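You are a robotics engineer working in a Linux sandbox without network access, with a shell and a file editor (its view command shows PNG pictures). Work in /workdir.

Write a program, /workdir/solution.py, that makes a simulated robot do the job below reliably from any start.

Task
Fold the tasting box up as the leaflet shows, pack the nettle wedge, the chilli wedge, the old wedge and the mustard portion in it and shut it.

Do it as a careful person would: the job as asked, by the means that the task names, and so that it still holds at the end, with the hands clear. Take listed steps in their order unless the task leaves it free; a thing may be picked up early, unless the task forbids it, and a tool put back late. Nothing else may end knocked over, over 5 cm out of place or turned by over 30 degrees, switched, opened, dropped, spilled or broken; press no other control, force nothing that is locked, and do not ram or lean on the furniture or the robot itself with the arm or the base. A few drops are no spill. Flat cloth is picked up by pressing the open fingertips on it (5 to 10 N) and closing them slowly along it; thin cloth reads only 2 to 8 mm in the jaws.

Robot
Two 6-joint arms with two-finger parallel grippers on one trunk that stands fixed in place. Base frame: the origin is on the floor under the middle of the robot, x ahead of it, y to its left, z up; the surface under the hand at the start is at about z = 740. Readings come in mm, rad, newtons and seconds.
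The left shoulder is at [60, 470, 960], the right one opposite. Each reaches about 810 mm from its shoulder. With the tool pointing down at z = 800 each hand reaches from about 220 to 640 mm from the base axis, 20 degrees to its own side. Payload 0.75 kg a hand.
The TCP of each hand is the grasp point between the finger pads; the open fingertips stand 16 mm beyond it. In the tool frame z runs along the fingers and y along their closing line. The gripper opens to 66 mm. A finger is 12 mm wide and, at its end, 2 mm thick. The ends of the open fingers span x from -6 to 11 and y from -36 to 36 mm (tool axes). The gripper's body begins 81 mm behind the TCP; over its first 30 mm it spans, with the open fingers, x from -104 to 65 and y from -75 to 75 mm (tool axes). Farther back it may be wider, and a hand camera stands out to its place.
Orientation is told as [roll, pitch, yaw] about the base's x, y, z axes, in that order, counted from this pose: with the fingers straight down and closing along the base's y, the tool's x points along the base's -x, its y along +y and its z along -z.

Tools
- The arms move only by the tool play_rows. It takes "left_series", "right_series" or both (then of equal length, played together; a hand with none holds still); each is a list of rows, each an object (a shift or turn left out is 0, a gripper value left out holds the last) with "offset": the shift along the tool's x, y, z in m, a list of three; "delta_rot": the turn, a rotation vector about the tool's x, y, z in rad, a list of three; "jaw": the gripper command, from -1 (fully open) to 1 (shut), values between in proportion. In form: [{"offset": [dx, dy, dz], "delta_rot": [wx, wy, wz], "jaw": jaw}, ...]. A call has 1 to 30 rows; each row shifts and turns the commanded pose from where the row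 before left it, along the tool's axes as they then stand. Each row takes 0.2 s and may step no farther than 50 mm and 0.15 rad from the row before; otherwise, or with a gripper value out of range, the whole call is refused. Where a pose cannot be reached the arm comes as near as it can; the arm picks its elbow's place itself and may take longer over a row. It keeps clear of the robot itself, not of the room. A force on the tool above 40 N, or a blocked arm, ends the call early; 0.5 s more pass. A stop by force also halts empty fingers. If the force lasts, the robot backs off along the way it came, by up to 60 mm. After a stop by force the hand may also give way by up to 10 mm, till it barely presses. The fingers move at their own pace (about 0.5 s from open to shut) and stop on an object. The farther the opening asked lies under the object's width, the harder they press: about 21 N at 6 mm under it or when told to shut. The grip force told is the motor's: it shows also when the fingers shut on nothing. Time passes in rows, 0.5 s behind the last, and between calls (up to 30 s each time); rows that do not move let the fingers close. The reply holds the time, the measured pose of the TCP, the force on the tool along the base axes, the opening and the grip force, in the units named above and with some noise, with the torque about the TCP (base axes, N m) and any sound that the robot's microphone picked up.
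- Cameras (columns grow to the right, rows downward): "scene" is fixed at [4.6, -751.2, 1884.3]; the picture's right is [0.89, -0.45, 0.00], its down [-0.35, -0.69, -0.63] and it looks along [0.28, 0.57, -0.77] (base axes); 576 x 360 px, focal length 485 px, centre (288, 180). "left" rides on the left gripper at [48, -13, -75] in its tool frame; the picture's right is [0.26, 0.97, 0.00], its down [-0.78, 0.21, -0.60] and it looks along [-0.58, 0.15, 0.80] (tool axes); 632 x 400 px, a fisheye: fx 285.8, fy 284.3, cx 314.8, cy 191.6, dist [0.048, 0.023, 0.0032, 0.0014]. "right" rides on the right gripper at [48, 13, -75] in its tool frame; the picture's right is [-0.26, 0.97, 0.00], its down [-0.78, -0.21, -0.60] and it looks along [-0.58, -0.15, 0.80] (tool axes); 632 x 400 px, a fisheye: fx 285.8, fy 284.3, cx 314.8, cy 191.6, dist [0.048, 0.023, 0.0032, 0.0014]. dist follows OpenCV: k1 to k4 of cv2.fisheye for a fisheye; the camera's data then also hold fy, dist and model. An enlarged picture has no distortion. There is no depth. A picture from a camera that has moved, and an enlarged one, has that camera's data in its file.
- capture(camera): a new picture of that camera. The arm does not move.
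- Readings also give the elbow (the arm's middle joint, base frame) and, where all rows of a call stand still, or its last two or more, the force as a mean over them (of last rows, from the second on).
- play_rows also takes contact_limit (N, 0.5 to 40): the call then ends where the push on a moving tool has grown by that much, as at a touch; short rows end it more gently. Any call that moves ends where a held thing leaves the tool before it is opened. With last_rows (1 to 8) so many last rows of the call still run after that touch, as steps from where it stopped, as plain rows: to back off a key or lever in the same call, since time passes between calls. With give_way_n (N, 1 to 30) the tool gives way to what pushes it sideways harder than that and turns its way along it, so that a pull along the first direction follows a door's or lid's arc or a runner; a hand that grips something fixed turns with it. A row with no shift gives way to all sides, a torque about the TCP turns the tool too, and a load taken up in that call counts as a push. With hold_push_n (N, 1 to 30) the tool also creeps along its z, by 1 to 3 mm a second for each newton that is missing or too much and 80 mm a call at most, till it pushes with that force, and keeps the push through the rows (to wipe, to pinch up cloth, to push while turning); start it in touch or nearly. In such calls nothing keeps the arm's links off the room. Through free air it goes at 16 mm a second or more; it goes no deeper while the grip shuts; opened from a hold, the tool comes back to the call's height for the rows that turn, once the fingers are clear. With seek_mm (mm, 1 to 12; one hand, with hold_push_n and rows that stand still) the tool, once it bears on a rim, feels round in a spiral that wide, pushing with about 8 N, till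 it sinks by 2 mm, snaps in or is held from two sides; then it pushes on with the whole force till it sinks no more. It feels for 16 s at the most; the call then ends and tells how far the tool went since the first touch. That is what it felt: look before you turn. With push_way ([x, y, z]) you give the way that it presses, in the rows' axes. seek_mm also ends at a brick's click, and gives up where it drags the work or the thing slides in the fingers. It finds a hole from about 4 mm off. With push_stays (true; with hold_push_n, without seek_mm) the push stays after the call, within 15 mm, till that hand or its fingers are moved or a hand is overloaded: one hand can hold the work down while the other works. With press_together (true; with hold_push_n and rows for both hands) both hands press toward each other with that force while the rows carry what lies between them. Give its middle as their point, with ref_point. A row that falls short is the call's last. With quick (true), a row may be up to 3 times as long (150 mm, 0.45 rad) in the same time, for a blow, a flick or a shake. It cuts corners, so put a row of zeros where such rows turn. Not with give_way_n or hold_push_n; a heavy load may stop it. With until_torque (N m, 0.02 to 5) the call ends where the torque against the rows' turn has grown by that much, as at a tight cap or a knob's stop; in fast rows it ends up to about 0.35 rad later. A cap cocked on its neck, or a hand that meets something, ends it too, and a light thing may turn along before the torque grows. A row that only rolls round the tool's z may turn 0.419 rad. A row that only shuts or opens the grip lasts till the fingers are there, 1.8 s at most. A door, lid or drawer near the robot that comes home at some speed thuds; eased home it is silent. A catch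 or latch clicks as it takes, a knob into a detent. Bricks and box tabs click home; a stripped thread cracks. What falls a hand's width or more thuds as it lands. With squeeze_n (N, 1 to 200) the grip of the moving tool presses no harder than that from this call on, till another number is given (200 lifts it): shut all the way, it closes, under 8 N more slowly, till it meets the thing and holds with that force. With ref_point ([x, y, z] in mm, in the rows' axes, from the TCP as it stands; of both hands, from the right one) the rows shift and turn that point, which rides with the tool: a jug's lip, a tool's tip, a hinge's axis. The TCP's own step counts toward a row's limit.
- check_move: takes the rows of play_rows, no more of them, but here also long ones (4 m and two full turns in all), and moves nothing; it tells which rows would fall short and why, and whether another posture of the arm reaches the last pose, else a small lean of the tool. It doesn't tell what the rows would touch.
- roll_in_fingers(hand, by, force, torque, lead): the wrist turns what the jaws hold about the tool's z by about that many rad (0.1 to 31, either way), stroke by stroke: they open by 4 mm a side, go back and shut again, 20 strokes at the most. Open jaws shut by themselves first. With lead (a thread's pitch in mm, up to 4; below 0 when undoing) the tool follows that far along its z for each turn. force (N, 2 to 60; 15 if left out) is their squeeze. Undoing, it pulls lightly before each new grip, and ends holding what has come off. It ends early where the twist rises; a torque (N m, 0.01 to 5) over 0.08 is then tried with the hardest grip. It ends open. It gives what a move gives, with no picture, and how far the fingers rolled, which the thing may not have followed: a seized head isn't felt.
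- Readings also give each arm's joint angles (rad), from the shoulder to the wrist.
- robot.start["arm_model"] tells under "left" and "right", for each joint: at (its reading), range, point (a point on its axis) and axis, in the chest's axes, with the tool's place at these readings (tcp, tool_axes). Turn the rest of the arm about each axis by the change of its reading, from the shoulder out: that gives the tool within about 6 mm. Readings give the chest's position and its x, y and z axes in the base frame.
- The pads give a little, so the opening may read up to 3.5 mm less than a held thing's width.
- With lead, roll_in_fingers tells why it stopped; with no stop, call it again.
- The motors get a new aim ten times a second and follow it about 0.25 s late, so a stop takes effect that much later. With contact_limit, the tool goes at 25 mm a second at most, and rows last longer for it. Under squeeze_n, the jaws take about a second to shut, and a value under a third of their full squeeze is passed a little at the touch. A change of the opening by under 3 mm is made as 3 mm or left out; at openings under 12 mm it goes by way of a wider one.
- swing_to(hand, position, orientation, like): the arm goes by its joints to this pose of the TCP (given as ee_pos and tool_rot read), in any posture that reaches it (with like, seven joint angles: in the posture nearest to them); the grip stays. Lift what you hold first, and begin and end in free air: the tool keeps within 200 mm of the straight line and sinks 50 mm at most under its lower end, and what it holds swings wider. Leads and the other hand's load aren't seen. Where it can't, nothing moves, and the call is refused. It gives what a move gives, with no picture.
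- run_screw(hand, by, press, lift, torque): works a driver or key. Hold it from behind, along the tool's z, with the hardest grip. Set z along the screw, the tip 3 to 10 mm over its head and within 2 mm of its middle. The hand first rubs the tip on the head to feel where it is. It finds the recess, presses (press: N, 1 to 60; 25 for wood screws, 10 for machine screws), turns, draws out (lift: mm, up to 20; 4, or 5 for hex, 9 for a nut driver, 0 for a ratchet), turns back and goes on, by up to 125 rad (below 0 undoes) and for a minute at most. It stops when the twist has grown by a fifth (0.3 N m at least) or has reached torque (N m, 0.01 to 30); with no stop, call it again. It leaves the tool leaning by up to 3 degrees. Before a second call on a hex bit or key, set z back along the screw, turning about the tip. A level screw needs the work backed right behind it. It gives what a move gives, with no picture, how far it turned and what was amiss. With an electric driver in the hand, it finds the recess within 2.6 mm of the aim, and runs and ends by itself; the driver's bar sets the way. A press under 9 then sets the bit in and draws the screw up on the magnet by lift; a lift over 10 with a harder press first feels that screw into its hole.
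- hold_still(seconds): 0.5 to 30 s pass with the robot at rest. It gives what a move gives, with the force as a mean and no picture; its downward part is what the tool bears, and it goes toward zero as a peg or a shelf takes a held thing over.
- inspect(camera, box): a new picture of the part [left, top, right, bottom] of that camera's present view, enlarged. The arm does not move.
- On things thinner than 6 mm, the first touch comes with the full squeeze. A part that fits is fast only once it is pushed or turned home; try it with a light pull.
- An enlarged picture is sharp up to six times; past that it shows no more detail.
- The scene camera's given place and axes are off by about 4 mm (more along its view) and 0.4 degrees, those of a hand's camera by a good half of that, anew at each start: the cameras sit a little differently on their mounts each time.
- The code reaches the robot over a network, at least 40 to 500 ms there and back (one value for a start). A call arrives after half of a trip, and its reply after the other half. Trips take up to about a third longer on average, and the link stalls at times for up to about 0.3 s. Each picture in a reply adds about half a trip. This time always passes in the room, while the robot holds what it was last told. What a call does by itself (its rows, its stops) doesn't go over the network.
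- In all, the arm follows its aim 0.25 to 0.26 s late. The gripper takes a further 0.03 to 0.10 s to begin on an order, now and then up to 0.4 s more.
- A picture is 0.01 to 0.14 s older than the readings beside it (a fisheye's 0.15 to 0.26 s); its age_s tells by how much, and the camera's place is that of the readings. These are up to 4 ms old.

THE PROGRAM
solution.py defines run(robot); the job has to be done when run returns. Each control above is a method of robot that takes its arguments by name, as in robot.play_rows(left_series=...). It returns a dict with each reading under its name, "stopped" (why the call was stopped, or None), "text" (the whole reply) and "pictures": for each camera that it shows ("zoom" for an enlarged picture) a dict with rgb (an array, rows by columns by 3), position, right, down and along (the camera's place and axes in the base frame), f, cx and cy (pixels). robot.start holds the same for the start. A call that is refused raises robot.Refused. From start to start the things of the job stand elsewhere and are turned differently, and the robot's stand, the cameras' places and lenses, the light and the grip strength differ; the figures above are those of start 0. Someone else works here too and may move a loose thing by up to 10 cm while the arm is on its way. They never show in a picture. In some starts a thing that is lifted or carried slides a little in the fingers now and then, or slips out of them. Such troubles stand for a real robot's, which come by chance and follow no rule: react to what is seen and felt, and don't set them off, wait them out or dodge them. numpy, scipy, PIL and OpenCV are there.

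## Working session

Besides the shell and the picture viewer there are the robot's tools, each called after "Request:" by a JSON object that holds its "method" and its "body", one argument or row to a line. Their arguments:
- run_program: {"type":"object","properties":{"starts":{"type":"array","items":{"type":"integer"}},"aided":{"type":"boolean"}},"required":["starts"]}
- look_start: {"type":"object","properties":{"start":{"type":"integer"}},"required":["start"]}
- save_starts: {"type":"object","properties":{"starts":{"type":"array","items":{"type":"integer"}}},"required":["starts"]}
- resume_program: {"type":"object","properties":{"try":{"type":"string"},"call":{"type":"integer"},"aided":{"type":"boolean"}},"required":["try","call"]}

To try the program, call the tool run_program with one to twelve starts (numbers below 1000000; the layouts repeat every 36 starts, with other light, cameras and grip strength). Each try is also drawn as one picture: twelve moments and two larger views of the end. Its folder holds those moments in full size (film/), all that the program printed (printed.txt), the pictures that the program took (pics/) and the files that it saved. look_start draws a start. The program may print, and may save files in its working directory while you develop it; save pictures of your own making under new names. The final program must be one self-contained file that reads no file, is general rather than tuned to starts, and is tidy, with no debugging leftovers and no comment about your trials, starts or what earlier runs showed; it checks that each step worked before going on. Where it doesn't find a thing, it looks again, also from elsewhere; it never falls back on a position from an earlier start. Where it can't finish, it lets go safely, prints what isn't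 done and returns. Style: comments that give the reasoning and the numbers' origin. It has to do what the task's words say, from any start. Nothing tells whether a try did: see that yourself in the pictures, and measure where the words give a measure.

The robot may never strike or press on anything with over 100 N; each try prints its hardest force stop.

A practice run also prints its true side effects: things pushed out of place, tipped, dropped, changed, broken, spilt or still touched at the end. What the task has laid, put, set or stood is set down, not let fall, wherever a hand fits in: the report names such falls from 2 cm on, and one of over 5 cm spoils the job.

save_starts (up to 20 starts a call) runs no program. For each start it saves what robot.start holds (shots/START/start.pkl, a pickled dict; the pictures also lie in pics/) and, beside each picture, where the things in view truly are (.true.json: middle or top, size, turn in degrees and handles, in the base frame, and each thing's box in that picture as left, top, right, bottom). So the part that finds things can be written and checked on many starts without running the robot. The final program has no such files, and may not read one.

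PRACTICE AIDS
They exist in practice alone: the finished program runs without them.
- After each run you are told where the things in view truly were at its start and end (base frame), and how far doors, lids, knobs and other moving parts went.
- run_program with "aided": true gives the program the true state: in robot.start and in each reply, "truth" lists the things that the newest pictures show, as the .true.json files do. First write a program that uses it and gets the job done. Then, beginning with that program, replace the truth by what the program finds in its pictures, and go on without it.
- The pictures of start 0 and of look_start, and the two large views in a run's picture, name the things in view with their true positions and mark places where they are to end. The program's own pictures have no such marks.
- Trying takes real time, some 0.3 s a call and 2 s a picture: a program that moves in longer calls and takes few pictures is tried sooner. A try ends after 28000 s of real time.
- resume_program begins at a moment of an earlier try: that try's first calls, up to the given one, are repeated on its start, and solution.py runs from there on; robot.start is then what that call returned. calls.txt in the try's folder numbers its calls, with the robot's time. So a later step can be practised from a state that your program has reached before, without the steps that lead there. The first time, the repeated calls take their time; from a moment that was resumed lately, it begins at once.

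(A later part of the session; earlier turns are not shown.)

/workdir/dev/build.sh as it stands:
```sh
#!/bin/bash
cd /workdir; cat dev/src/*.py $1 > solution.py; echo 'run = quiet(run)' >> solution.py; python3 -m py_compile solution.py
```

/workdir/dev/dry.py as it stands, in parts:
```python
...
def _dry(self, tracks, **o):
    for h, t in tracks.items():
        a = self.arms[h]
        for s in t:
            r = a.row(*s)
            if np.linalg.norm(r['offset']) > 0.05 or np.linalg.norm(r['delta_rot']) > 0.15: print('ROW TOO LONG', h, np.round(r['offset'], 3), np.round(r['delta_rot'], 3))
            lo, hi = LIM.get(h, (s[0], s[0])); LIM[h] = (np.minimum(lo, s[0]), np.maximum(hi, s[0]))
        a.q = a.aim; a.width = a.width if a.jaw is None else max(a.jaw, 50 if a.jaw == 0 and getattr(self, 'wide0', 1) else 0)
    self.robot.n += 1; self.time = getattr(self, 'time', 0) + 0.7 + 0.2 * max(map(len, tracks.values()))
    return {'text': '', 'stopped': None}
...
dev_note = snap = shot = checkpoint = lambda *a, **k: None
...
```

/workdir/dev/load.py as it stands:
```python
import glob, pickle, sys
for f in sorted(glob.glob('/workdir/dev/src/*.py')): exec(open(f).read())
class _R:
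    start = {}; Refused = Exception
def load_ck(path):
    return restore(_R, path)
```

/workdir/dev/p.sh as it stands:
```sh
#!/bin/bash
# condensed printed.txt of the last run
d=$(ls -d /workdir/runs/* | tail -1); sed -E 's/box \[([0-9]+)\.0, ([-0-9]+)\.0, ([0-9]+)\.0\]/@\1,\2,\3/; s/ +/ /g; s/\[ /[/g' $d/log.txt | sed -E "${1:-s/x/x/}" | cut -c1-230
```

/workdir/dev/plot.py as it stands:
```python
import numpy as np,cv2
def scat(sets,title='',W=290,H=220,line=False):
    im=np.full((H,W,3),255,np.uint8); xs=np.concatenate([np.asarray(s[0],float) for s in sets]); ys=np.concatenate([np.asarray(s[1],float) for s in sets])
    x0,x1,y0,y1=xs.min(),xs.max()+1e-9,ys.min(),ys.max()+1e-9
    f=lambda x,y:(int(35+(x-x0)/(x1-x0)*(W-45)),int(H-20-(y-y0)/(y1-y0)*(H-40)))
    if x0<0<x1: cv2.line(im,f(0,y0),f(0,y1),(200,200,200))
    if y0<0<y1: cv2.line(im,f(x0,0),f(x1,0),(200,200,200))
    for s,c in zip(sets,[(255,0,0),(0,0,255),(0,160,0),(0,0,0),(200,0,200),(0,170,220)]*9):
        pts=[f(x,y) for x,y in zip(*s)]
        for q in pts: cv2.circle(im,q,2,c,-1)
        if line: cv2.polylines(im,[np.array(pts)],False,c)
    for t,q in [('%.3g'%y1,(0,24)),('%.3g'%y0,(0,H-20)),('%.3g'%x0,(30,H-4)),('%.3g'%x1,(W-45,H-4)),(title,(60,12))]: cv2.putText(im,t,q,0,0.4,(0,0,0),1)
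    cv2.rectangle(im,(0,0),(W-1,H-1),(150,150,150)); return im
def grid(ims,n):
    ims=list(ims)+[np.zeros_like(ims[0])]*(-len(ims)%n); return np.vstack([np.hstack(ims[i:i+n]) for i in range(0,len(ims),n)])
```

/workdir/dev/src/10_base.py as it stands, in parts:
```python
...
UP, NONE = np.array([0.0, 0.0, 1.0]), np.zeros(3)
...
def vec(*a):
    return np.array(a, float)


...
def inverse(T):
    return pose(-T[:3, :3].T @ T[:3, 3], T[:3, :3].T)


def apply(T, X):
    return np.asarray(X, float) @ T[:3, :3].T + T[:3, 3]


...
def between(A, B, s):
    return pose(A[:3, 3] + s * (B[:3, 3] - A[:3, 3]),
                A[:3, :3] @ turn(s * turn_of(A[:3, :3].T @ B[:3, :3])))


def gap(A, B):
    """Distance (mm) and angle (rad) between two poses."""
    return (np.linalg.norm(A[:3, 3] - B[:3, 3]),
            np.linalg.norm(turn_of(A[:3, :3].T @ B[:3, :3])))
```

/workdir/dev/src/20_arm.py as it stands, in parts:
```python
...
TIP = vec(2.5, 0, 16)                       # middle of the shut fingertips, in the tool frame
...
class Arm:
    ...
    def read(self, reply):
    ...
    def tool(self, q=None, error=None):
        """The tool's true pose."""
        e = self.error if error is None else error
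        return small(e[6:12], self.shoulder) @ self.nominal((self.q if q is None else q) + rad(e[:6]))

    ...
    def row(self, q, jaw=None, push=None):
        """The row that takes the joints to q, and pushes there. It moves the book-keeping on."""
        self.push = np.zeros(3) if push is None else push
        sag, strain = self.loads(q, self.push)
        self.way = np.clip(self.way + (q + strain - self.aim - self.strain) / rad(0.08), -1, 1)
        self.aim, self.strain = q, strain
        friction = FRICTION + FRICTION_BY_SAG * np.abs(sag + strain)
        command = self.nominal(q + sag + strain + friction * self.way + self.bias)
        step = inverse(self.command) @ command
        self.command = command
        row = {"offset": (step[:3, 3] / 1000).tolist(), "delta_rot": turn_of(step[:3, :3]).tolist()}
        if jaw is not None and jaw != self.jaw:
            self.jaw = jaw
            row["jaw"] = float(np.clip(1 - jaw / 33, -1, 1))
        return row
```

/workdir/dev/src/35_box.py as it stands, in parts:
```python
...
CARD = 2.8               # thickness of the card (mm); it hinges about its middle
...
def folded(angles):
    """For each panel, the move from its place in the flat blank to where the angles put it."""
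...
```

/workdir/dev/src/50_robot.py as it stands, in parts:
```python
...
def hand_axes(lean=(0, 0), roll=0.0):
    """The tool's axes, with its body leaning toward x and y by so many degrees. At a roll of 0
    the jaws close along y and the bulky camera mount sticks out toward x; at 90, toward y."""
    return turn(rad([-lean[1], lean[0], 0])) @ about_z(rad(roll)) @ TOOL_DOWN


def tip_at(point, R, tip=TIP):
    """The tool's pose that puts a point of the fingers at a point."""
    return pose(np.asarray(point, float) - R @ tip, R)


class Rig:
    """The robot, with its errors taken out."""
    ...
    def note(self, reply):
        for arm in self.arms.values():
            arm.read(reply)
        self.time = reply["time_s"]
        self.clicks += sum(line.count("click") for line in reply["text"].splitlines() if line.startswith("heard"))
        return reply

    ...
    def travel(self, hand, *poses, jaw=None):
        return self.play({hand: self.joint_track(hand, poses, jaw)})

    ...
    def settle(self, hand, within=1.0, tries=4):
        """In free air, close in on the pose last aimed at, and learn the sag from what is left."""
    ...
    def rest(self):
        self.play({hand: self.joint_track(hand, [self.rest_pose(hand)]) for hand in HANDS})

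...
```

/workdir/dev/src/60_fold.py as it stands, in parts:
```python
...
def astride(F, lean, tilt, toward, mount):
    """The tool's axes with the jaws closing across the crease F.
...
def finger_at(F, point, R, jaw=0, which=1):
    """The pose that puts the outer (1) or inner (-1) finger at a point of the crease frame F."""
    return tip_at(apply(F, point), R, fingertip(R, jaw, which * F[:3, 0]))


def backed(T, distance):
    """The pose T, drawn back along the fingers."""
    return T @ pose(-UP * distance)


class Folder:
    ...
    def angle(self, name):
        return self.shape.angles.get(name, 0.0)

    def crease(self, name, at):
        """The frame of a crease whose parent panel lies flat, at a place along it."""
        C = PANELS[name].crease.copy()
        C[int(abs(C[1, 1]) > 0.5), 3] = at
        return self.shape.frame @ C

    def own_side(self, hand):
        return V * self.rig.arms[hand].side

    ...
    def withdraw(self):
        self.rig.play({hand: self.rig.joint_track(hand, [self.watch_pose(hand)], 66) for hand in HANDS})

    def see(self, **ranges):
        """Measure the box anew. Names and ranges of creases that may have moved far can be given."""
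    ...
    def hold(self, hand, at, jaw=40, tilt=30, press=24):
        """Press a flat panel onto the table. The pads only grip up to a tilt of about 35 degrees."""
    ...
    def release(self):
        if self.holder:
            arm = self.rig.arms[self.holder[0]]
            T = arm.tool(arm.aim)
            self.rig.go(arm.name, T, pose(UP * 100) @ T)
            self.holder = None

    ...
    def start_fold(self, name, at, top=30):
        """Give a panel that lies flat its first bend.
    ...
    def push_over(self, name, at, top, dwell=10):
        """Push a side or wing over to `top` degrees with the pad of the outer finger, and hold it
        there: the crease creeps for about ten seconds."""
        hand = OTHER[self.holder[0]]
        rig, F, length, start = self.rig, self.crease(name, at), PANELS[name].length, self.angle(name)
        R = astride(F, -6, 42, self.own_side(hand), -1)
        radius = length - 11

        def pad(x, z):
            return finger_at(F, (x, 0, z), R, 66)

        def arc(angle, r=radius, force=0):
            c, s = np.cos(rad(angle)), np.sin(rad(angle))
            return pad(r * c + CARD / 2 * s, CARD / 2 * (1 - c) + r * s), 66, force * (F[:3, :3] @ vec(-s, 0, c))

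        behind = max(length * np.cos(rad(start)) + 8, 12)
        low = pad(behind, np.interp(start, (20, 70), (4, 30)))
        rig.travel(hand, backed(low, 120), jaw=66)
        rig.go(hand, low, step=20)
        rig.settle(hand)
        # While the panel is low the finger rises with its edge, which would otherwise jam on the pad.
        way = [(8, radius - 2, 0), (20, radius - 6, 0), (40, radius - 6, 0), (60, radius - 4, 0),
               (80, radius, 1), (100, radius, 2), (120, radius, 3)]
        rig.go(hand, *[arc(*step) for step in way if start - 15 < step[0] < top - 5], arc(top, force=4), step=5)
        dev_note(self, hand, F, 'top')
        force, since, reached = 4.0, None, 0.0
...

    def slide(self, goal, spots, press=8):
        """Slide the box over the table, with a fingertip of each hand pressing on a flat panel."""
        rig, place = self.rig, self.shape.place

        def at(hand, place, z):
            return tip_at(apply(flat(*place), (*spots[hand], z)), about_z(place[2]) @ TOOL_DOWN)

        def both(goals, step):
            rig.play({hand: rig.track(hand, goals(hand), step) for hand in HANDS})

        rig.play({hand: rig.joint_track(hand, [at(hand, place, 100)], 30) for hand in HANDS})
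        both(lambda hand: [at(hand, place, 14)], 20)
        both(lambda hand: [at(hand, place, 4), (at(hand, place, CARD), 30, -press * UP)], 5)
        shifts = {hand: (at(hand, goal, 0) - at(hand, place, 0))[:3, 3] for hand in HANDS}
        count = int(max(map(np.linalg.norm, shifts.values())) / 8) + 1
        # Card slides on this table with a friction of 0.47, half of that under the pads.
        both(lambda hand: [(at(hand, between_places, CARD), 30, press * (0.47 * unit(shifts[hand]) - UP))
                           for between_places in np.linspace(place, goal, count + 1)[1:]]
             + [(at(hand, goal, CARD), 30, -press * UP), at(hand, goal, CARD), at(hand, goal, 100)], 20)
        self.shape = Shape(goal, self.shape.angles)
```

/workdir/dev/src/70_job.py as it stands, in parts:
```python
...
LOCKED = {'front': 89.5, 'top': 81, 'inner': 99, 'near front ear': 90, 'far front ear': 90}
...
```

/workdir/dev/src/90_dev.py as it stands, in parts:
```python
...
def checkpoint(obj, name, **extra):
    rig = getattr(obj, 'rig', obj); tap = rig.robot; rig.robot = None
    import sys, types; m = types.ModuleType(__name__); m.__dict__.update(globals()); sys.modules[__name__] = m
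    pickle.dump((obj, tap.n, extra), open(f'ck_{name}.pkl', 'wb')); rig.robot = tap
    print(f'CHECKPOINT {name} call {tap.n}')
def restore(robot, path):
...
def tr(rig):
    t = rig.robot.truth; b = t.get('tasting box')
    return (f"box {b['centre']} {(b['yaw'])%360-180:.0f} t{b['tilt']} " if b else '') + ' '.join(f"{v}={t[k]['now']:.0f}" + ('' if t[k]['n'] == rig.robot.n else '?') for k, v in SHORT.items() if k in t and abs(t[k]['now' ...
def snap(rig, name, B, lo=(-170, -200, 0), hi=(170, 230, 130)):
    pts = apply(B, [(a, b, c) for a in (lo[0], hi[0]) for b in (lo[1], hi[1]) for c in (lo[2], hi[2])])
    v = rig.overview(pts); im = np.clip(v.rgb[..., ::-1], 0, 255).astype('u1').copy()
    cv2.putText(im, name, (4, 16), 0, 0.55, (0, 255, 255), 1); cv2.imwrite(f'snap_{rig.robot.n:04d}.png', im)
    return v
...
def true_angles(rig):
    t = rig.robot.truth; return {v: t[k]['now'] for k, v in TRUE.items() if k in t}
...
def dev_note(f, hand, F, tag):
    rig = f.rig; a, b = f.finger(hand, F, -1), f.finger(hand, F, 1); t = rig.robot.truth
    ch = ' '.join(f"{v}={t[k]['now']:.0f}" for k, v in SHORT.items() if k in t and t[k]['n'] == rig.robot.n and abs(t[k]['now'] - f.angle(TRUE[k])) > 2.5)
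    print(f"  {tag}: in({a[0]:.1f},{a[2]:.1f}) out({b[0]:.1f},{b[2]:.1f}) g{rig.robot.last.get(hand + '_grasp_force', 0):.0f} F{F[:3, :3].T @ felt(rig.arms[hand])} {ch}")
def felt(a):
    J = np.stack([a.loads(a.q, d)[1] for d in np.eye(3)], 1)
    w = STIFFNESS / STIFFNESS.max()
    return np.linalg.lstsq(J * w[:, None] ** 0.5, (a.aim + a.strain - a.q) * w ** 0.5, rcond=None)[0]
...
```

```bash
cd /workdir
python3 - <<'E'
p='dev/src/60_fold.py'; s=open(p).read()
s=s.replace('''        R = astride(F, -6, 42, self.own_side(hand), -1)
        radius = length - 11

        def pad(x, z):
            return finger_at(F, (x, 0, z), R, 66)
''','''        # The hand has to lean away from the holder: along the crease if it can, else back from it.
        along = abs(F[:3, 1] @ V) > 0.5
        R, jaw = (astride(F, -6, 42, self.own_side(hand), -1), 66) if along else (astride(F, -38, 0, U, 1), 0)
        radius = length - 11

        def pad(x, z):
            return finger_at(F, (x, 0, z), R, jaw)
''')
s=s.replace("CARD / 2 * (1 - c) + r * s), 66, force *","CARD / 2 * (1 - c) + r * s), jaw, force *")
s=s.replace("rig.travel(hand, backed(low, 120), jaw=66)","rig.travel(hand, backed(low, 120), jaw=jaw)")
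open(p,'w').write(s)
E
cat >> dev/src/70_job.py <<'E'
def bring(f, goal, spots):
    for k in range(3):
        if np.abs((f.shape.place - goal) * (1, 1, 200)).max() < 6: break
        f.slide(goal, spots); f.see()
def wing(f, name):
    key = name.replace(' ', '_')
    for k in range(4):
        if f.angle(name) > 9: break
        f.hold('left', (0, -195), jaw=56, tilt=24, press=26); f.start_fold(name, -280); f.release(); f.see(**{key: (-3, 45)})
    f.hold('left', (0, -228), tilt=28, press=22); f.push_over(name, -255, 157); f.release(); f.see(**{key: (20, 110)})
def flap(f):
    for k in range(4):
        if f.angle('flap') > 9: break
        f.hold('left', (0, -195), jaw=56, tilt=24, press=26); f.start_fold('flap', 0); f.release(); f.see(flap=(-3, 45))
    f.hold('left', (0, -240), tilt=28, press=26); f.push_over('flap', 0, 125); f.release(); f.see(flap=(20, 110))
E
cat > dev/exp/e36.py <<'E'
def go(f):
    f.middle = -80
    bring(f, vec(400, 145, 0) + np.r_[f.rig.arms['right'].error[6:8], 0], {'left': (0, 20), 'right': (0, -240)})
    f.middle = -225
    checkpoint(f, 'left')
    wing(f, 'far wing'); wing(f, 'near wing'); checkpoint(f, 'wings')
    flap(f); checkpoint(f, 'flap')
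    f.middle = -80
    bring(f, vec(400, 30, 0), {'left': (0, 20), 'right': (0, -240)})
    checkpoint(f, 'back')
def run(robot):
    f, ex = restore(robot, '/workdir/runs/067_start12/ck_front.pkl'); rig = f.rig; rig.mute = True
    go(f); snap(rig, 'end', f.shape.frame, (-150, -380, 0), (150, 120, 100))
E
python3 dev/dry.py dev/exp/e36.py "f=fresh((400,60,0), {'near side':90,'far side':90,'near back ear':85,'far back ear':85,**LOCKED}); go(f)" 2>&1 | cut -c1-200 | tail -40
```

```text
   !! call 4 {'l.fbase-top': 8}
   !! call 6 {'l.cam-r.finger': 0, 'r.finger-l.cam': -2}
   !! call 15 {'r.cam-l.cam': 1, 'l.cam-r.cam': 3}
   !! call 16 {'l.cam-r.cam': 3, 'r.cam-l.cam': 3}
   !! call 51 {'r.cam-l.cam': 1, 'l.cam-r.cam': 3}
   !! call 52 {'l.cam-r.cam': 3, 'r.cam-l.cam': 3}
ROW TOO LONG left [ 0. -0. -0.] [0.  0.1 0. ]
left [ -54.   -8.   43.  -23.   46. -138.] [-17.  64. 115.   0.  75.  60.]
right [   4.   -8.   50.  -40.   27. -160.] [ 57.  60. 141. 118.  79. 166.]
```

```bash
cd /workdir; sed -i "s/print('ROW TOO LONG', h, np.round(r\['offset'\], 3), np.round(r\['delta_rot'\], 3))/print('ROW TOO LONG call', self.robot.n + 1, h, (np.array(r['offset']) * 1000).round(), (np.array(r['delta_rot']) * 1000).round())/" dev/dry.py
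sed -i "s/jaw=56, tilt=24, press=26/jaw=56, press=26/; s/(0, -228), tilt=28, press=22/(0, -232), press=22/; s/(0, -240), tilt=28, press=26/(0, -240), press=26/" dev/src/70_job.py
cat > dev/exp/e36.py <<'E'
def go(f):
    f.middle = -225
    bring(f, vec(400, 150, 0) + np.r_[f.rig.arms['right'].error[6:8], 0], {'left': (0, 10), 'right': (0, -240)})
    checkpoint(f, 'left')
    wing(f, 'far wing'); wing(f, 'near wing'); checkpoint(f, 'wings')
    flap(f); checkpoint(f, 'flap')
    f.middle = -50
    bring(f, vec(400, 30, 0), {'left': (0, 10), 'right': (0, -240)})
    checkpoint(f, 'back')
def run(robot):
    f, ex = restore(robot, '/workdir/runs/067_start12/ck_front.pkl'); rig = f.rig; rig.mute = True
    go(f); snap(rig, 'end', f.shape.frame, (-150, -380, 0), (150, 120, 100))
E
python3 dev/dry.py dev/exp/e36.py "f=fresh((400,60,0), {'near side':90,'far side':90,'near back ear':85,'far back ear':85,**LOCKED}); go(f)" 2>&1 | cut -c1-200 | tail -40
```

```text
   !! call 4 {'l.fbase-top': 8}
   !! call 15 {'l.cam-r.cam': 8, 'r.cam-l.cam': 8}
   !! call 16 {'l.cam-r.cam': 8, 'r.cam-l.cam': 9}
   !! call 51 {'l.cam-r.cam': 8, 'r.cam-l.cam': 8}
   !! call 52 {'l.cam-r.cam': 8, 'r.cam-l.cam': 9}
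   !! call 95 {'l.mount-far back ear': 9, 'l.mount-near back ear': 8}
   !! call 96 {'l.mount-near back ear': 8}
ROW TOO LONG call 140 left [ 38. -12. -32.] [45. 92.  3.]
left [ -53.   -8.   49.  -31.   39. -135.] [-17.  62. 116.   0.  77.  50.]
right [   5.   -8.   48.  -40.   27. -159.] [ 57.  60. 141. 118.  80. 166.]
```

```bash
cd /workdir; python3 - <<'E'
p='dev/src/20_arm.py'; s=open(p).read()
s=s.replace('''        step = inverse(self.command) @ command
''','''        # A row may be 50 mm and 0.15 rad long; the next one makes up for what is cut off.
        command = between(self.command, command, 1 / max(1, *np.divide(gap(self.command, command), (49, 0.147))))
        step = inverse(self.command) @ command
''')
open(p,'w').write(s)
E
dev/build.sh dev/exp/e36.py
```

```text
(no output)
```

Request:
{"method": "resume_program", "body": {
  "try": "067_start12",
  "call": 333,
  "aided": true
}}

```text
start 12: the program ran to its end; ended at 1016 s after 198 calls; force stops 0; side effects: none; picture: runs/068_start12/film.png
truly, at the start (base frame, mm): tasting box middle [476.0, 30.0, 741.0], turned -176.0 degrees; nettle wedge middle [631.0, 374.0, 752.0], turned 144.0 degrees; tasting box inside top [476.0, 28.0, 743.0], turned -176.0 degrees; chilli wedge middle [477.0, 384.0, 752.0], turned 13.0 degrees; old wedge middle [637.0, -422.0, 752.0], turned 125.0 degrees; mustard portion middle [459.0, -405.0, 752.0], turned -174.0 degrees; tasting box right front ear middle [349.0, 143.0, 741.0], turned to -0.0 degrees (shut 90.0, open 0.0); tasting box wall top middle [464.0, 182.0, 741.0], turned to -0.0 degrees (shut 90.0, open 0.0); tasting box right back ear middle [367.0, -101.0, 741.0], turned to 0.0 degrees (shut 90.0, open 0.0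); tasting box inner wall middle [462.0, 212.0, 741.0], turned to -0.0 degrees (shut 90.0, open 0.0); tasting box front wall middle [466.0, 153.0, 741.0], turned to -0.0 degrees (shut 90.0, open 0.0); tasting box right lid wing middle [386.0, -222.0, 741.0], turned to 0.0 degrees (shut 90.0, open 0.0); tasting box right side middle [358.0, 21.0, 741.0], turned to 0.0 degrees (shut 90.0, open 0.0); tasting box back wall middle [485.0, -93.0, 741.0], turned to -0.0 degrees (shut 90.0, open 0.0); tasting box lid middle [494.0, -211.0, 741.0], turned to 0.0 degrees (shut 90.0, open 0.0); tasting box left front ear middle [584.0, 161.0, 741.0], turned to -0.0 degrees (shut 90.0, open 0.0)
truly, at the end (base frame, mm): tasting box middle [406.0, 34.0, 742.0], turned -180.0 degrees; nettle wedge middle [631.0, 374.0, 752.0], turned 144.0 degrees; tasting box inside top [406.0, 32.0, 743.0], turned -180.0 degrees; chilli wedge middle [477.0, 384.0, 752.0], turned 13.0 degrees; old wedge middle [637.0, -422.0, 752.0], turned 125.0 degrees; mustard portion middle [459.0, -405.0, 752.0], turned -174.0 degrees; tasting box wall top middle [405.0, 128.0, 795.0], turned to 81.2 degrees (shut 90.0, open 0.0); tasting box inner wall middle [405.0, 124.0, 769.0], turned to 97.9 degrees (shut 90.0, open 0.0); tasting box front wall middle [405.0, 131.0, 768.0], turned to 89.5 degrees (shut 90.0, open 0.0); tasting box right lid wing middle [322.0, -211.0, 762.0], turned to 92.1 degrees (shut 90.0, open 0.0); tasting box right back ear middle [344.0, -64.0, 768.0], turned to 82.2 degrees (shut 90.0, open 0.0); tasting box right side middle [315.0, 33.0, 768.0], turned to 90.0 degrees (shut 90.0, open 0.0); tasting box lid middle [408.0, -207.0, 741.0], turned to 0.0 degrees (shut 90.0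, open 0.0); tasting box left back ear middle [469.0, -61.0, 768.0], turned to 85.2 degrees (shut 90.0, open 0.0); tasting box left lid wing middle [495.0, -210.0, 762.0], turned to 91.3 degrees (shut 90.0, open 0.0); tasting box back wall middle [407.0, -89.0, 742.0], turned to -0.0 degrees (shut 90.0, open 0.0)
truly, parts that move: tasting box right front ear turns from 90 (shut) to 0 (open) degrees: -0 at the start, -0 to 92.8 on the way, 89.6 at the end; tasting box wall top turns from 90 (shut) to 0 (open) degrees: -0 at the start, -0 to 97.6 on the way, 81.2 at the end; tasting box right back ear turns from 90 (shut) to 0 (open) degrees: 0 at the start, 0 to 82.4 on the way, 82.2 at the end; tasting box inner wall turns from 90 (shut) to 0 (open) degrees: -0 at the start, -0 to 103.8 on the way, 97.9 at the end; tasting box front wall turns from 90 (shut) to 0 (open) degrees: -0 at the start, -0 to 90.5 on the way, 89.5 at the end; tasting box right lid wing turns from 90 (shut) to 0 (open) degrees: 0 at the start, 0 to 154.4 on the way, 92.1 at the end; tasting box right side turns from 90 (shut) to 0 (open) degrees: 0 at the start, 0 to 90.1 on the way, 90 at the end; tasting box back wall turns from 90 (shut) to 0 (open) degrees: -0 at the start, -0.1 to 0.6 on the way, -0 at the end
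SEE 530 [399.4  34.2   0.7] n380 fS=91(90) fBE=90(85) nS=91(90) nBE=86(82) FW=92(90) fW=94(91) nW=92(92) FL=78(72) box [406.0, 34.0, 742.0] 0 t0 nS
CHECKPOINT back call 530
```

```bash
cd /workdir; dev/p.sh 's/ fS=[^ ]* fBE=[^ ]* nS=[^ ]* nBE=[^ ]*//; s/ nFE=90//; s/ nBE=82//'
```

```text
SEE 341 [404.2 134. -0.6] n430 FW=95(90) @411,134,742 -1 t0 
SEE 349 [404.7 147. -1.2] n414 FW=95(90) @412,148,742 -1 t0 
CHECKPOINT left call 349
 edge: in(-10.5,3.6) out(45.7,-0.5) g2 F[-5.5 -0.4 -3.4] fBE=85
 top 30: in(-2.3,3.3) out(33.6,24.0) g13 F[-4.7 0.3 -21.4] fBE=85 fW=32
 back: in(3.4,4.0) out(38.7,11.2) g9 F[-1.5 1.1 -11.1] fBE=85 fW=14
SEE 372 [408.3 144.7 -2.7] n410 FW=96(90) fW=11(11) @415,145,742 -3 t0 
 top: in(-88.9,27.5) out(-23.2,21.3) g0 F[-4.2 -0.3 -5.9] fBE=85 fW=136
 held 160 f5: in(-95.5,20.4) out(-29.8,14.1) g0 F[-3.3 -0.5 -2.2] fBE=85 fW=155
SEE 403 [409.1 143.4 -3.4] n404 FW=96(90) fW=93(91) @416,144,742 -4 t0 
 edge: in(-12.9,3.3) out(43.9,-0.9) g3 F[-3.5 0.6 -1.9] fBE=85
 top 30: in(-8.8,2.3) out(34.2,27.2) g9 F[-3. 0.4 -21.6] fBE=85 nW=39
 back: in(1.2,2.2) out(42.4,11.4) g12 F[-3. -0.8 -11.5] fBE=85 nW=16
SEE 426 [409.1 142.7 -3.4] n402 FW=97(90) fW=92(91) nW=12(16) @416,144,742 -3 t0 
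 top: in(-95.3,24.7) out(-29.7,17.9) g0 F[-2.1 0.8 -4.8] fBE=85 nW=150
 held 157 f5: in(-96.4,22.8) out(-30.8,15.8) g0 F[-1. 1.9 -2.9] fBE=85 nW=154
SEE 460 [409.5 142.5 -3.2] n396 FW=96(90) fW=93(91) nW=92(92) @416,143,742 -3 t0 
CHECKPOINT wings call 460
 edge: in(-11.9,3.3) out(43.7,-0.8) g3 F[-4.2 0.4 -3.1] fBE=85
 top 30: in(-0.2,2.5) out(35.9,24.4) g13 F[-5.8 1.2 -21.8] fBE=85 FL=35
 back: in(1.1,2.1) out(42.1,11.8) g12 F[-3.6 2.1 -12.9] fBE=85 FL=16
SEE 483 [409.8 142.9 -3.1] n406 FW=96(90) fW=93(91) nW=91(92) FL=15(16) @417,143,742 -3 t0 
 top: in(-16.4,29.3) out(-16.4,29.3) g25 F[-5.5 1.3 -3.6] fBE=85 FL=120
 held 126 f3: in(-18.2,29.8) out(-18.2,29.8) g24 F[-1.3 -1.1 -0.6] fBE=85 FL=122
SEE 514 [408.8 145. -2.8] n390 FW=97(90) fW=94(91) nW=92(92) FL=69(72) @416,145,742 -3 t0 
CHECKPOINT flap call 514
SEE 522 [402.5 49.3 -0.1] n382 FW=92(90) fW=94(91) nW=91(92) FL=76(72) @409,49,742 0 t0 nS
SEE 530 [399.4 34.2 0.7] n380 FW=92(90) fW=94(91) nW=92(92) FL=78(72) @406,34,742 0 t0 nS
CHECKPOINT back call 530
```

```bash
cd /workdir; python3 - <<'E'
p='dev/src/60_fold.py'; s=open(p).read()
new='''    def brace(self):
        """Take the top of the front wall between the left hand's slanting fingers. They keep the
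        box from sliding, and the back of the upper one is a ramp that leads the flap inside."""
        rig, frame, R = self.rig, self.shape.frame, hand_axes((0, 45))
        T = frame @ tip_at((0, 85.2, 54), R, TIP - (0, 9, 0))
        rig.travel("left", backed(T, 90), jaw=18)
        rig.go("left", backed(T, 14), step=20)
        rig.settle("left")
        rig.go("left", backed(T, 3), *[(T, 18, -6 * UP)] * 2, step=4)
        dev_note(self, "left", self.crease("front", 0), 'brace')

    def on_lid(self, back, lid):
        return self.shape.frame @ folded({"back": back, "lid": lid})["lid"]

    def lift_lid(self, top=48):
        """Raise the lid by its flap, far enough for the back wall's crease to keep some of it."""
        rig, flap = self.rig, self.angle("flap")
        point = apply(folded({"flap": flap})["flap"], (0, -332.7 - 18, CARD / 2))

        def at(back):
            # The hand lags behind the lid's turn by as much as the flap's crease takes without a set.
            lid = min(0.7 * back, 10)
            return self.on_lid(back, lid) @ tip_at(point, hand_axes((0, flap - 90 - 0.25 * back)))

        start = self.angle("back")
        rig.travel("right", backed(at(start), 70), jaw=40)
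        rig.go("right", at(start), step=15)
        rig.go("right", *[(at(start), 0, NONE)] * 5, squeeze_n=10)
        rig.go("right", *[at(back) for back in np.linspace(start, top, 7)[1:]], step=15)
        dev_note(self, "right", self.crease("back", 0), 'lifted')
        rig.note(rig.robot.hold_still(seconds=2))
        rig.go("right", at(top * 0.7), at(top * 0.4), step=15)
        rig.go("right", *[(at(top * 0.4), 40, NONE)] * 3, backed(at(top * 0.4), 60), squeeze_n=200)
        dev_note(self, "right", self.crease("back", 0), 'let go')

    def lower_lid(self):
        rig, F = self.rig, self.crease("back", 0)

        def at(back, lid, along, lean=40, clear=1.5, force=0):
            move = self.on_lid(back, lid)
            R = self.shape.frame[:3, :3] @ hand_axes((0, -lean))
            return tip_at(apply(move, (0, -149.5 - along, -clear)), R), 0, force * move[:3, 2]

        low = self.shape.frame @ tip_at((0, -350, 12), hand_axes((0, -40)))
        rig.travel("right", backed(low, 90), jaw=0)
        rig.go("right", low, step=20)
        rig.go("right", *[at(back, 9, 168, clear=clear) for back, clear in ((10, 40), (20, 20), (35, 8), (50, 3), (65, 2), (80, 2))], step=12)
        dev_note(self, "right", F, 'up')
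        rig.go("right", at(90, 10, 140), at(90, 14, 100), step=12)
        dev_note(self, "right", F, 'upright')
        for lid in (25, 35, 45, 55, 65, 72, 78, 84):
            rig.go("right", at(90, lid, 100, np.interp(lid, (45, 70), (40, 30)), force=np.interp(lid, (50, 70), (1, 3))), step=6)
            dev_note(self, "right", F, f'lid {lid}')
            if lid in (45, 72): snap(rig, f'lid{lid}', self.shape.frame, (-120, -150, 0), (120, 150, 200))
        T = rig.arms["left"].tool()
        rig.go("left", T, backed(T, 25), backed(T, 90), step=10)
        dev_note(self, "right", F, 'horn out')
        rig.go("right", at(90, 90, 100, 30, force=4), at(90, 90, 100, 30, force=9), step=5)
        dev_note(self, "right", F, 'pressed')
        rig.note(rig.robot.hold_still(seconds=3))
        rig.go("right", at(90, 90, 100, 30), at(90, 90, 100, 30, 80))
        dev_note(self, "right", F, 'free')

'''
s=s.replace("    def slide(self",new+"    def slide(self")
open(p,'w').write(s)
E
cat > dev/exp/e37.py <<'E'
def go(f):
    f.brace(); f.lift_lid(); checkpoint(f, 'lifted'); f.lower_lid()
def run(robot):
    f, ex = restore(robot, '/workdir/runs/068_start12/ck_back.pkl'); rig = f.rig; rig.mute = True
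    snap(rig, 'before', f.shape.frame, (-150, -380, 0), (150, 120, 100))
    go(f); f.withdraw()
    for k in range(4):
        snap(rig, 'end', f.shape.frame, (-120, -150, 0), (120, 150, 120)); print(rig.time, {k: v['now'] for k, v in rig.robot.truth.items() if k in ('lid', 'back wall', 'lid flap')}); rig.note(rig.robot.hold_still(seconds=10))
E
python3 dev/dry.py dev/exp/e37.py "f=fresh((400,30,0), {'near side':90,'far side':90,'near back ear':85,'far back ear':85,'near wing':92,'far wing':92,'flap':72,**LOCKED}); f.middle=-50; f.withdraw(); f.rig.devang={}; go(f)" 2>&1 | cut -c1-200 | tail -20; cat dev/snaps.py; dev/build.sh dev/exp/e37.py
```

```text
left [-43. -10.  83. -76.  39. -10.] [-16.  33. 117.  -1.  72.  50.]
right [ -8. -11.  63. -19.  35. -54.] [ 49.  46. 122.  64. 104.  47.]
import sys,glob,cv2,numpy as np
exec(open('/workdir/dev/plot.py').read())
d=sys.argv[1] if len(sys.argv)>1 and sys.argv[1]!='-' else sorted(glob.glob('/workdir/runs/*'))[-1]
fs=sorted(glob.glob(d+'/snap_*.png')); fs=eval('fs['+sys.argv[2]+']') if len(sys.argv)>2 else fs
n=int(sys.argv[3]) if len(sys.argv)>3 else 3; w=int(sys.argv[4]) if len(sys.argv)>4 else 480
cv2.imwrite('/workdir/dev/v.png',grid([cv2.resize(cv2.imread(f),(w,w*5//8),interpolation=cv2.INTER_AREA) for f in fs],n))
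```

Request:
{"method": "resume_program", "body": {
  "try": "068_start12",
  "call": 530,
  "aided": true
}}

```text
start 12: the program ran to its end; ended at 1133 s after 45 calls; force stops 0; side effects: none; picture: runs/069_start12/film.png
truly, at the start (base frame, mm): tasting box middle [476.0, 30.0, 741.0], turned -176.0 degrees; nettle wedge middle [631.0, 374.0, 752.0], turned 144.0 degrees; tasting box inside top [476.0, 28.0, 743.0], turned -176.0 degrees; chilli wedge middle [477.0, 384.0, 752.0], turned 13.0 degrees; old wedge middle [637.0, -422.0, 752.0], turned 125.0 degrees; mustard portion middle [459.0, -405.0, 752.0], turned -174.0 degrees; tasting box right front ear middle [349.0, 143.0, 741.0], turned to -0.0 degrees (shut 90.0, open 0.0); tasting box wall top middle [464.0, 182.0, 741.0], turned to -0.0 degrees (shut 90.0, open 0.0); tasting box right back ear middle [367.0, -101.0, 741.0], turned to 0.0 degrees (shut 90.0, open 0.0); tasting box inner wall middle [462.0, 212.0, 741.0], turned to -0.0 degrees (shut 90.0, open 0.0); tasting box front wall middle [466.0, 153.0, 741.0], turned to -0.0 degrees (shut 90.0, open 0.0); tasting box right lid wing middle [386.0, -222.0, 741.0], turned to 0.0 degrees (shut 90.0, open 0.0); tasting box right side middle [358.0, 21.0, 741.0], turned to 0.0 degrees (shut 90.0, open 0.0); tasting box back wall middle [485.0, -93.0, 741.0], turned to -0.0 degrees (shut 90.0, open 0.0); tasting box lid middle [494.0, -211.0, 741.0], turned to 0.0 degrees (shut 90.0, open 0.0); tasting box left front ear middle [584.0, 161.0, 741.0], turned to -0.0 degrees (shut 90.0, open 0.0)
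truly, at the end (base frame, mm): tasting box middle [389.0, 27.0, 741.0], turned 179.0 degrees; nettle wedge middle [631.0, 374.0, 752.0], turned 144.0 degrees; tasting box inside top [389.0, 25.0, 743.0], turned 179.0 degrees; chilli wedge middle [477.0, 384.0, 752.0], turned 13.0 degrees; old wedge middle [637.0, -422.0, 752.0], turned 125.0 degrees; mustard portion middle [469.0, -478.0, 752.0], turned -173.0 degrees; tasting box lid flap middle [388.0, -89.0, 953.0], turned to 72.5 degrees (shut 90.0, open 0.0); tasting box lid middle [388.0, -114.0, 856.0], turned to 66.9 degrees (shut 90.0, open 0.0); tasting box right lid wing middle [302.0, -92.0, 858.0], turned to 92.2 degrees (shut 90.0, open 0.0); tasting box left lid wing middle [475.0, -94.0, 858.0], turned to 91.3 degrees (shut 90.0, open 0.0); tasting box wall top middle [390.0, 120.0, 795.0], turned to 81.4 degrees (shut 90.0, open 0.0); tasting box inner wall middle [390.0, 116.0, 769.0], turned to 97.8 degrees (shut 90.0, open 0.0); tasting box front wall middle [390.0, 124.0, 768.0], turned to 89.5 degrees (shut 90.0, open 0.0); tasting box back wall middle [388.0, -94.0, 753.0], turned to 25.3 degrees (shut 90.0, open 0.0); tasting box right back ear middle [325.0, -59.0, 769.0], turned to 103.5 degrees (shut 90.0, open 0.0); tasting box left back ear middle [452.0, -60.0, 769.0], turned to 103.5 degrees (shut 90.0, open 0.0)
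truly, parts that move: tasting box right front ear turns from 90 (shut) to 0 (open) degrees: -0 at the start, -0 to -0 on the way, -0 at the end; tasting box wall top turns from 90 (shut) to 0 (open) degrees: -0 at the start, -0 to 81.4 on the way, 81.4 at the end; tasting box right back ear turns from 90 (shut) to 0 (open) degrees: 0 at the start, 0 to 168 on the way, 103.5 at the end; tasting box inner wall turns from 90 (shut) to 0 (open) degrees: -0 at the start, -0 to 97.9 on the way, 97.8 at the end; tasting box front wall turns from 90 (shut) to 0 (open) degrees: -0 at the start, -0 to 90.2 on the way, 89.5 at the end; tasting box right lid wing turns from 90 (shut) to 0 (open) degrees: 0 at the start, 0 to 154.4 on the way, 92.2 at the end; tasting box right side turns from 90 (shut) to 0 (open) degrees: 0 at the start, 0 to 90.1 on the way, 88.6 at the end; tasting box back wall turns from 90 (shut) to 0 (open) degrees: -0 at the start, -0.1 to 61.7 on the way, 25.3 at the end
1101.0 {'lid': 66.9, 'back wall': 25.3, 'lid flap': 72.5}
1111.7 {'lid': 66.9, 'back wall': 25.3, 'lid flap': 72.5}
1122.4 {'lid': 66.9, 'back wall': 25.3, 'lid flap': 72.5}
```

```bash
cd /workdir; dev/p.sh 's/ fS=[^ ]* fBE=[^ ]* nS=[^ ]* nBE=[^ ]*//; s/ nFE=90//'; python3 dev/snaps.py - :4 2 640
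```

```text
 brace: in(-9.6,52.0) out(3.2,39.4) g2 F[-0.9 -0.3 -5. ] nBE=82 fBE=85
 lifted: in(120.9,208.4) out(122.8,209.8) g11 F[-1.8 0.9 -0.4] fBE=85 LID=42 FL=62
 let go: in(170.9,180.6) out(210.2,189.4) g0 F[-0. 0.9 -1.5] fBE=85 LID=15 FL=71
CHECKPOINT lifted call 542
 call 545 play_rows [] stopped in row 27 (left hand): the held thing left the tool; the commanded pose is now the measured one
 up: in(17.6,221.6) out(17.6,221.6) g24 F[-3. 1.9 -1.2] BW=16 LID=73 FL=71
 upright: in(-15.2,155.6) out(-15.2,155.6) g24 F[-5.9 1.4 -4.1] fBE=130 BW=28 LID=85 FL=71
 lid 25: in(-34.9,147.5) out(-34.9,147.5) g24 F[-3.4 -0.6 -1.7] fBE=149 BW=38 LID=85 nW=102 fW=100 FL=71
 lid 35: in(-51.5,139.3) out(-51.5,139.3) g24 F[-3.9 0.6 -2.3] fBE=161 BW=46 LID=85 nW=103 fW=102 FL=71
 lid 45: in(-65.9,127.5) out(-65.9,127.5) g24 F[-3.7 1.1 -2.1] nBE=165 fBE=166 BW=50 LID=91 nW=103 fW=102 FL=71
 lid 55: in(-77.9,113.9) out(-77.9,113.9) g23 F[-3.4 1. -2.2] nBE=168 fBE=169 BW=52 LID=97 nW=103 fW=101 FL=71
 lid 65: in(-86.6,98.4) out(-86.6,98.4) g24 F[-4.3 1.5 -3.4] fBE=172 BW=54 LID=104 nW=101 fW=101 FL=71
 lid 72: in(-90.2,86.9) out(-90.2,86.9) g24 F[-4.5 1.3 -3.9] BW=57 LID=105 nW=104 fW=103 FL=71
 lid 78: in(-94.1,78.8) out(-94.1,78.8) g24 F[-4.5 1.6 -5.2] fBE=172 LID=106 nW=107 fW=106 FL=71
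 lid 84: in(-97.0,72.4) out(-97.0,72.4) g24 F[-6.1 2.9 -8.2] nS=89 fBE=172 LID=108 nW=109 fW=109 FL=71
 call 560 play_rows [] stopped in row 5 (left hand): the held thing left the tool; the commanded pose is now the measured one
 horn out: in(-99.4,71.0) out(-99.4,71.0) g24 F[-2.3 1.2 -5.6] nS=89 BW=61 LID=109 nW=110 fW=110 FL=71
 pressed: in(-102.6,67.2) out(-102.6,67.2) g24 F[-3.3 2.1 -15.6] nS=88 BW=62 LID=110 nW=116 fW=116 FL=71
 free: in(-100.3,136.3) out(-100.3,136.3) g23 F[0. 0. -0.3] nS=89 fBE=168 LID=97 nW=99 fW=99 FL=71
1090.2 {'lid': 66.9, 'back wall': 25.3, 'lid flap': 72.5}
1101.0 {'lid': 66.9, 'back wall': 25.3, 'lid flap': 72.5}
1111.7 {'lid': 66.9, 'back wall': 25.3, 'lid flap': 72.5}
1122.4 {'lid': 66.9, 'back wall': 25.3, 'lid flap': 72.5}
```

View /workdir/dev/v.png

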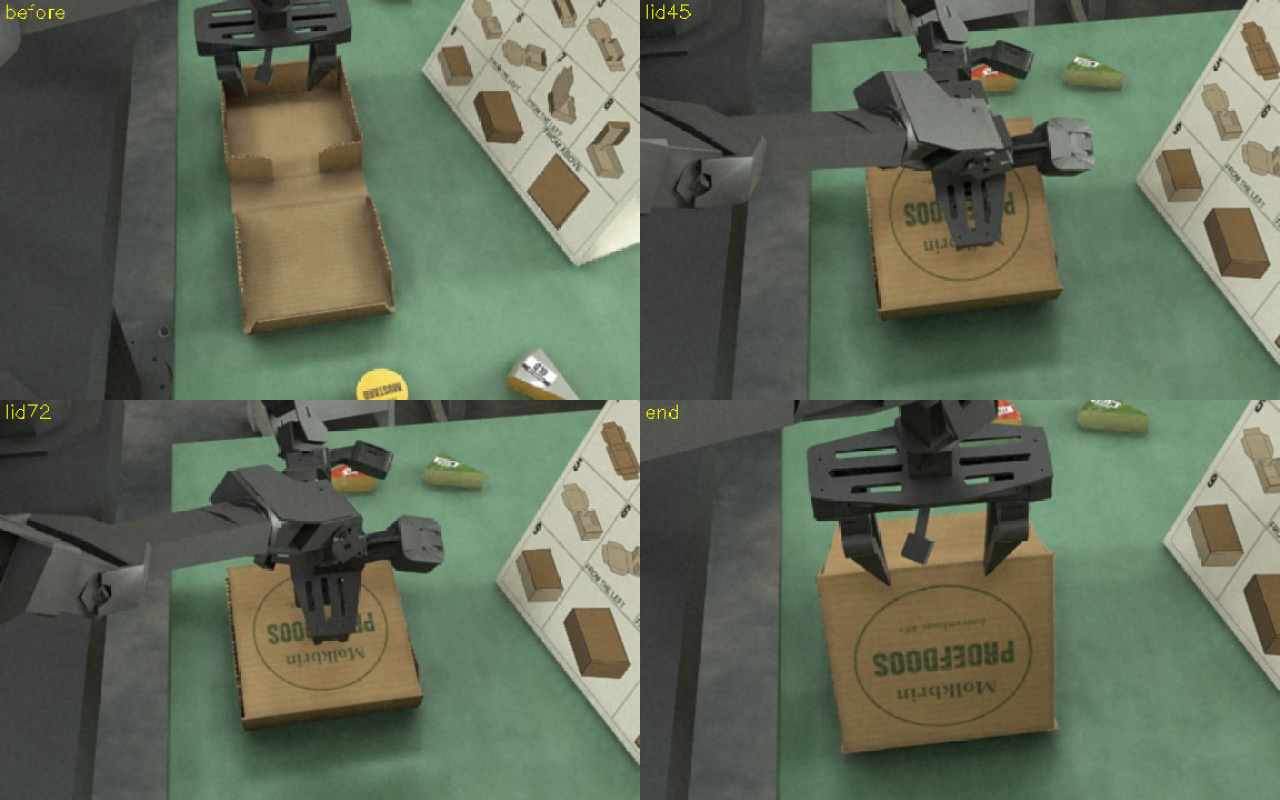

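```bash
cd /workdir
python3 - <<'E'
p='dev/src/60_fold.py'; s=open(p).read()
a=s.index("    def lower_lid(self):"); b=s.index("    def slide(self")
s=s[:a]+'''    def behind_lid(self, back, lid, along, lean=40, clear=1.5, force=0):
        """The right hand's shut fingertips on the lid's outer face, so far from its crease."""
        move = self.on_lid(back, lid)
        R = self.shape.frame[:3, :3] @ hand_axes((0, -lean))
        return tip_at(apply(move, (0, -149.5 - along, -clear)), R), 0, force * move[:3, 2]

    def raise_lid(self):
        """Push the lid upright, and hold it there for the back wall's crease to creep."""
        rig, F, at, start = self.rig, self.crease("back", 0), self.behind_lid, self.angle("back")
        first = at(start, 0, 195, clear=22)[0]
        rig.travel("right", backed(first, 90), jaw=0)
        rig.go("right", first, step=20)
        rig.go("right", *[at(back, 9, 168, clear=np.interp(back, (20, 50), (25, 2)))
                          for back in np.arange(start + 5, 85, 10)], step=12)
        dev_note(self, "right", F, 'up')
        rig.go("right", at(90, 10, 140), at(91, 14, 100, force=1), step=12)
        dev_note(self, "right", F, 'upright')
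        rig.note(rig.robot.hold_still(seconds=8))
        dev_note(self, "right", F, 'dwelt')
        rig.go("right", at(85, 5, 165), *[at(back, 0, 170) for back in (70, 55, 40)], at(40, 0, 220, clear=25), step=15)

    def lower_lid(self, along=70):
        rig, F, at, start = self.rig, self.crease("back", 0), self.behind_lid, self.angle("back")
        rig.travel("right", backed(at(start - 12, 0, 200)[0], 60), jaw=0)
        rig.go("right", at(start - 12, 0, 200), step=20)
        rig.go("right", *[at(back, 4, 168) for back in np.arange(start, 80, 10)], at(86, 6, 140), at(90, 8, along), step=12)
        dev_note(self, "right", F, 'upright')
        for lid in (15, 25, 35, 45, 55, 65, 72, 78, 84):
            rig.go("right", at(90, lid, along, np.interp(lid, (45, 70), (40, 30)), force=np.interp(lid, (50, 70), (2, 4))), step=6)
            dev_note(self, "right", F, f'lid {lid}')
            if lid in (35, 72): snap(rig, f'lid{lid}', self.shape.frame, (-120, -150, 0), (120, 150, 200))
        T = rig.arms["left"].tool()
        rig.go("left", T, backed(T, 25), backed(T, 90), step=10)
        dev_note(self, "right", F, 'horn out')
        rig.go("right", at(90, 90, along, 30, force=5), at(90, 90, along, 30, force=12), step=5)
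        dev_note(self, "right", F, 'pressed')
        rig.note(rig.robot.hold_still(seconds=3))
        rig.go("right", at(90, 90, along, 30), at(90, 90, along, 30, 80))
        dev_note(self, "right", F, 'free')

'''+s[b:]
s=s.replace("def lift_lid(self, top=48)","def lift_lid(self, top=52)")
open(p,'w').write(s)
p='dev/src/90_dev.py'; s=open(p).read()
s=s.replace("""felt(rig.arms[hand])} {ch}")""","""felt(rig.arms[hand])} {ch}" + (f" TILT{t['tasting box']['tilt']}" if t.get('tasting box', {}).get('tilt', 0) > 1 else ''))""")
open(p,'w').write(s)
E
cat > dev/exp/e37.py <<'E'
def go(f):
    f.hold('left', (0, -10), press=15); f.lift_lid(); f.shape.angles['back'] = true_angles(f.rig).get('back', 18)
    f.raise_lid(); f.release(); f.shape.angles['back'] = true_angles(f.rig).get('back', 50); print(tr(f.rig))
    f.rig.rest(); snap(f.rig, 'raised', f.shape.frame, (-150, -300, 0), (150, 120, 200)); checkpoint(f, 'raised')
    f.brace(); f.lower_lid()
def run(robot):
    f, ex = restore(robot, '/workdir/runs/068_start12/ck_back.pkl'); rig = f.rig; rig.mute = True
    snap(rig, 'before', f.shape.frame, (-150, -380, 0), (150, 120, 100))
    go(f); rig.rest()
    for k in range(3):
        snap(rig, 'end', f.shape.frame, (-120, -150, 0), (120, 150, 120)); print(rig.time, {k: v['now'] for k, v in rig.robot.truth.items() if k in ('lid', 'back wall', 'lid flap')}); rig.note(rig.robot.hold_still(seconds=15))
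E
python3 dev/dry.py dev/exp/e37.py "f=fresh((400,30,0), {'near side':90,'far side':90,'near back ear':85,'far back ear':85,'near wing':92,'far wing':92,'flap':72,**LOCKED}); f.middle=-50; f.withdraw(); f.rig.devang={}; go(f)" 2>&1 | cut -c1-200 | tail -20; dev/build.sh dev/exp/e37.py
```

```text
left [ -45.  -12.   83.  -76.   34. -117.] [-14.  46. 120.   0.  73.  50.]
right [ -6. -12.  54. -21.  35. -54.] [ 50.  42. 122.  58. 111.  47.]
```

Request:
{"method": "resume_program", "body": {
  "try": "068_start12",
  "call": 530,
  "aided": true
}}

```text
start 12: the program ran to its end; ended at 1096 s after 28 calls; force stops 1, the hardest at 59 N; side effects: wj box front is still touched; wj box roll is still touched; picture: runs/070_start12/film.png
truly, at the start (base frame, mm): tasting box middle [476.0, 30.0, 741.0], turned -176.0 degrees; nettle wedge middle [631.0, 374.0, 752.0], turned 144.0 degrees; tasting box inside top [476.0, 28.0, 743.0], turned -176.0 degrees; chilli wedge middle [477.0, 384.0, 752.0], turned 13.0 degrees; old wedge middle [637.0, -422.0, 752.0], turned 125.0 degrees; mustard portion middle [459.0, -405.0, 752.0], turned -174.0 degrees; tasting box right front ear middle [349.0, 143.0, 741.0], turned to -0.0 degrees (shut 90.0, open 0.0); tasting box wall top middle [464.0, 182.0, 741.0], turned to -0.0 degrees (shut 90.0, open 0.0); tasting box right back ear middle [367.0, -101.0, 741.0], turned to 0.0 degrees (shut 90.0, open 0.0); tasting box inner wall middle [462.0, 212.0, 741.0], turned to -0.0 degrees (shut 90.0, open 0.0); tasting box front wall middle [466.0, 153.0, 741.0], turned to -0.0 degrees (shut 90.0, open 0.0); tasting box right lid wing middle [386.0, -222.0, 741.0], turned to 0.0 degrees (shut 90.0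, open 0.0); tasting box right side middle [358.0, 21.0, 741.0], turned to 0.0 degrees (shut 90.0, open 0.0); tasting box back wall middle [485.0, -93.0, 741.0], turned to -0.0 degrees (shut 90.0, open 0.0); tasting box lid middle [494.0, -211.0, 741.0], turned to 0.0 degrees (shut 90.0, open 0.0); tasting box left front ear middle [584.0, 161.0, 741.0], turned to -0.0 degrees (shut 90.0, open 0.0)
truly, at the end (base frame, mm): tasting box middle [408.0, 36.0, 742.0], turned -180.0 degrees; nettle wedge middle [631.0, 374.0, 752.0], turned 144.0 degrees; tasting box inside top [408.0, 34.0, 744.0], turned -180.0 degrees; chilli wedge middle [477.0, 384.0, 752.0], turned 13.0 degrees; old wedge middle [637.0, -422.0, 752.0], turned 125.0 degrees; mustard portion middle [459.0, -405.0, 752.0], turned -174.0 degrees; tasting box wall top middle [407.0, 129.0, 796.0], turned to 81.5 degrees (shut 90.0, open 0.0); tasting box front wall middle [407.0, 133.0, 770.0], turned to 89.5 degrees (shut 90.0, open 0.0); tasting box inner wall middle [407.0, 126.0, 771.0], turned to 97.6 degrees (shut 90.0, open 0.0); tasting box left side middle [499.0, 36.0, 769.0], turned to 89.8 degrees (shut 90.0, open 0.0); tasting box right side middle [316.0, 35.0, 769.0], turned to 88.8 degrees (shut 90.0, open 0.0); tasting box lid middle [409.0, -179.0, 810.0], turned to 38.8 degrees (shut 90.0, open 0.0); tasting box lid flap middle [409.0, -235.0, 893.0], turned to 72.7 degrees (shut 90.0, open 0.0); tasting box left back ear middle [471.0, -59.0, 768.0], turned to 85.5 degrees (shut 90.0, open 0.0); tasting box right back ear middle [345.0, -62.0, 769.0], turned to 82.4 degrees (shut 90.0, open 0.0); tasting box left lid wing middle [496.0, -167.0, 827.0], turned to 91.3 degrees (shut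 90.0, open 0.0)
truly, parts that move: tasting box right front ear turns from 90 (shut) to 0 (open) degrees: -0 at the start, -0 to -0 on the way, -0 at the end; tasting box wall top turns from 90 (shut) to 0 (open) degrees: -0 at the start, -0 to 81.5 on the way, 81.5 at the end; tasting box right back ear turns from 90 (shut) to 0 (open) degrees: 0 at the start, 0 to 140.9 on the way, 82.4 at the end; tasting box inner wall turns from 90 (shut) to 0 (open) degrees: -0 at the start, -0 to 97.9 on the way, 97.6 at the end; tasting box front wall turns from 90 (shut) to 0 (open) degrees: -0 at the start, -0 to 89.5 on the way, 89.5 at the end; tasting box right lid wing turns from 90 (shut) to 0 (open) degrees: 0 at the start, 0 to 103.8 on the way, 92.2 at the end; tasting box right side turns from 90 (shut) to 0 (open) degrees: 0 at the start, 0 to 90 on the way, 88.8 at the end; tasting box back wall turns from 90 (shut) to 0 (open) degrees: -0 at the start, -0 to 48.9 on the way, 5.7 at the end
```

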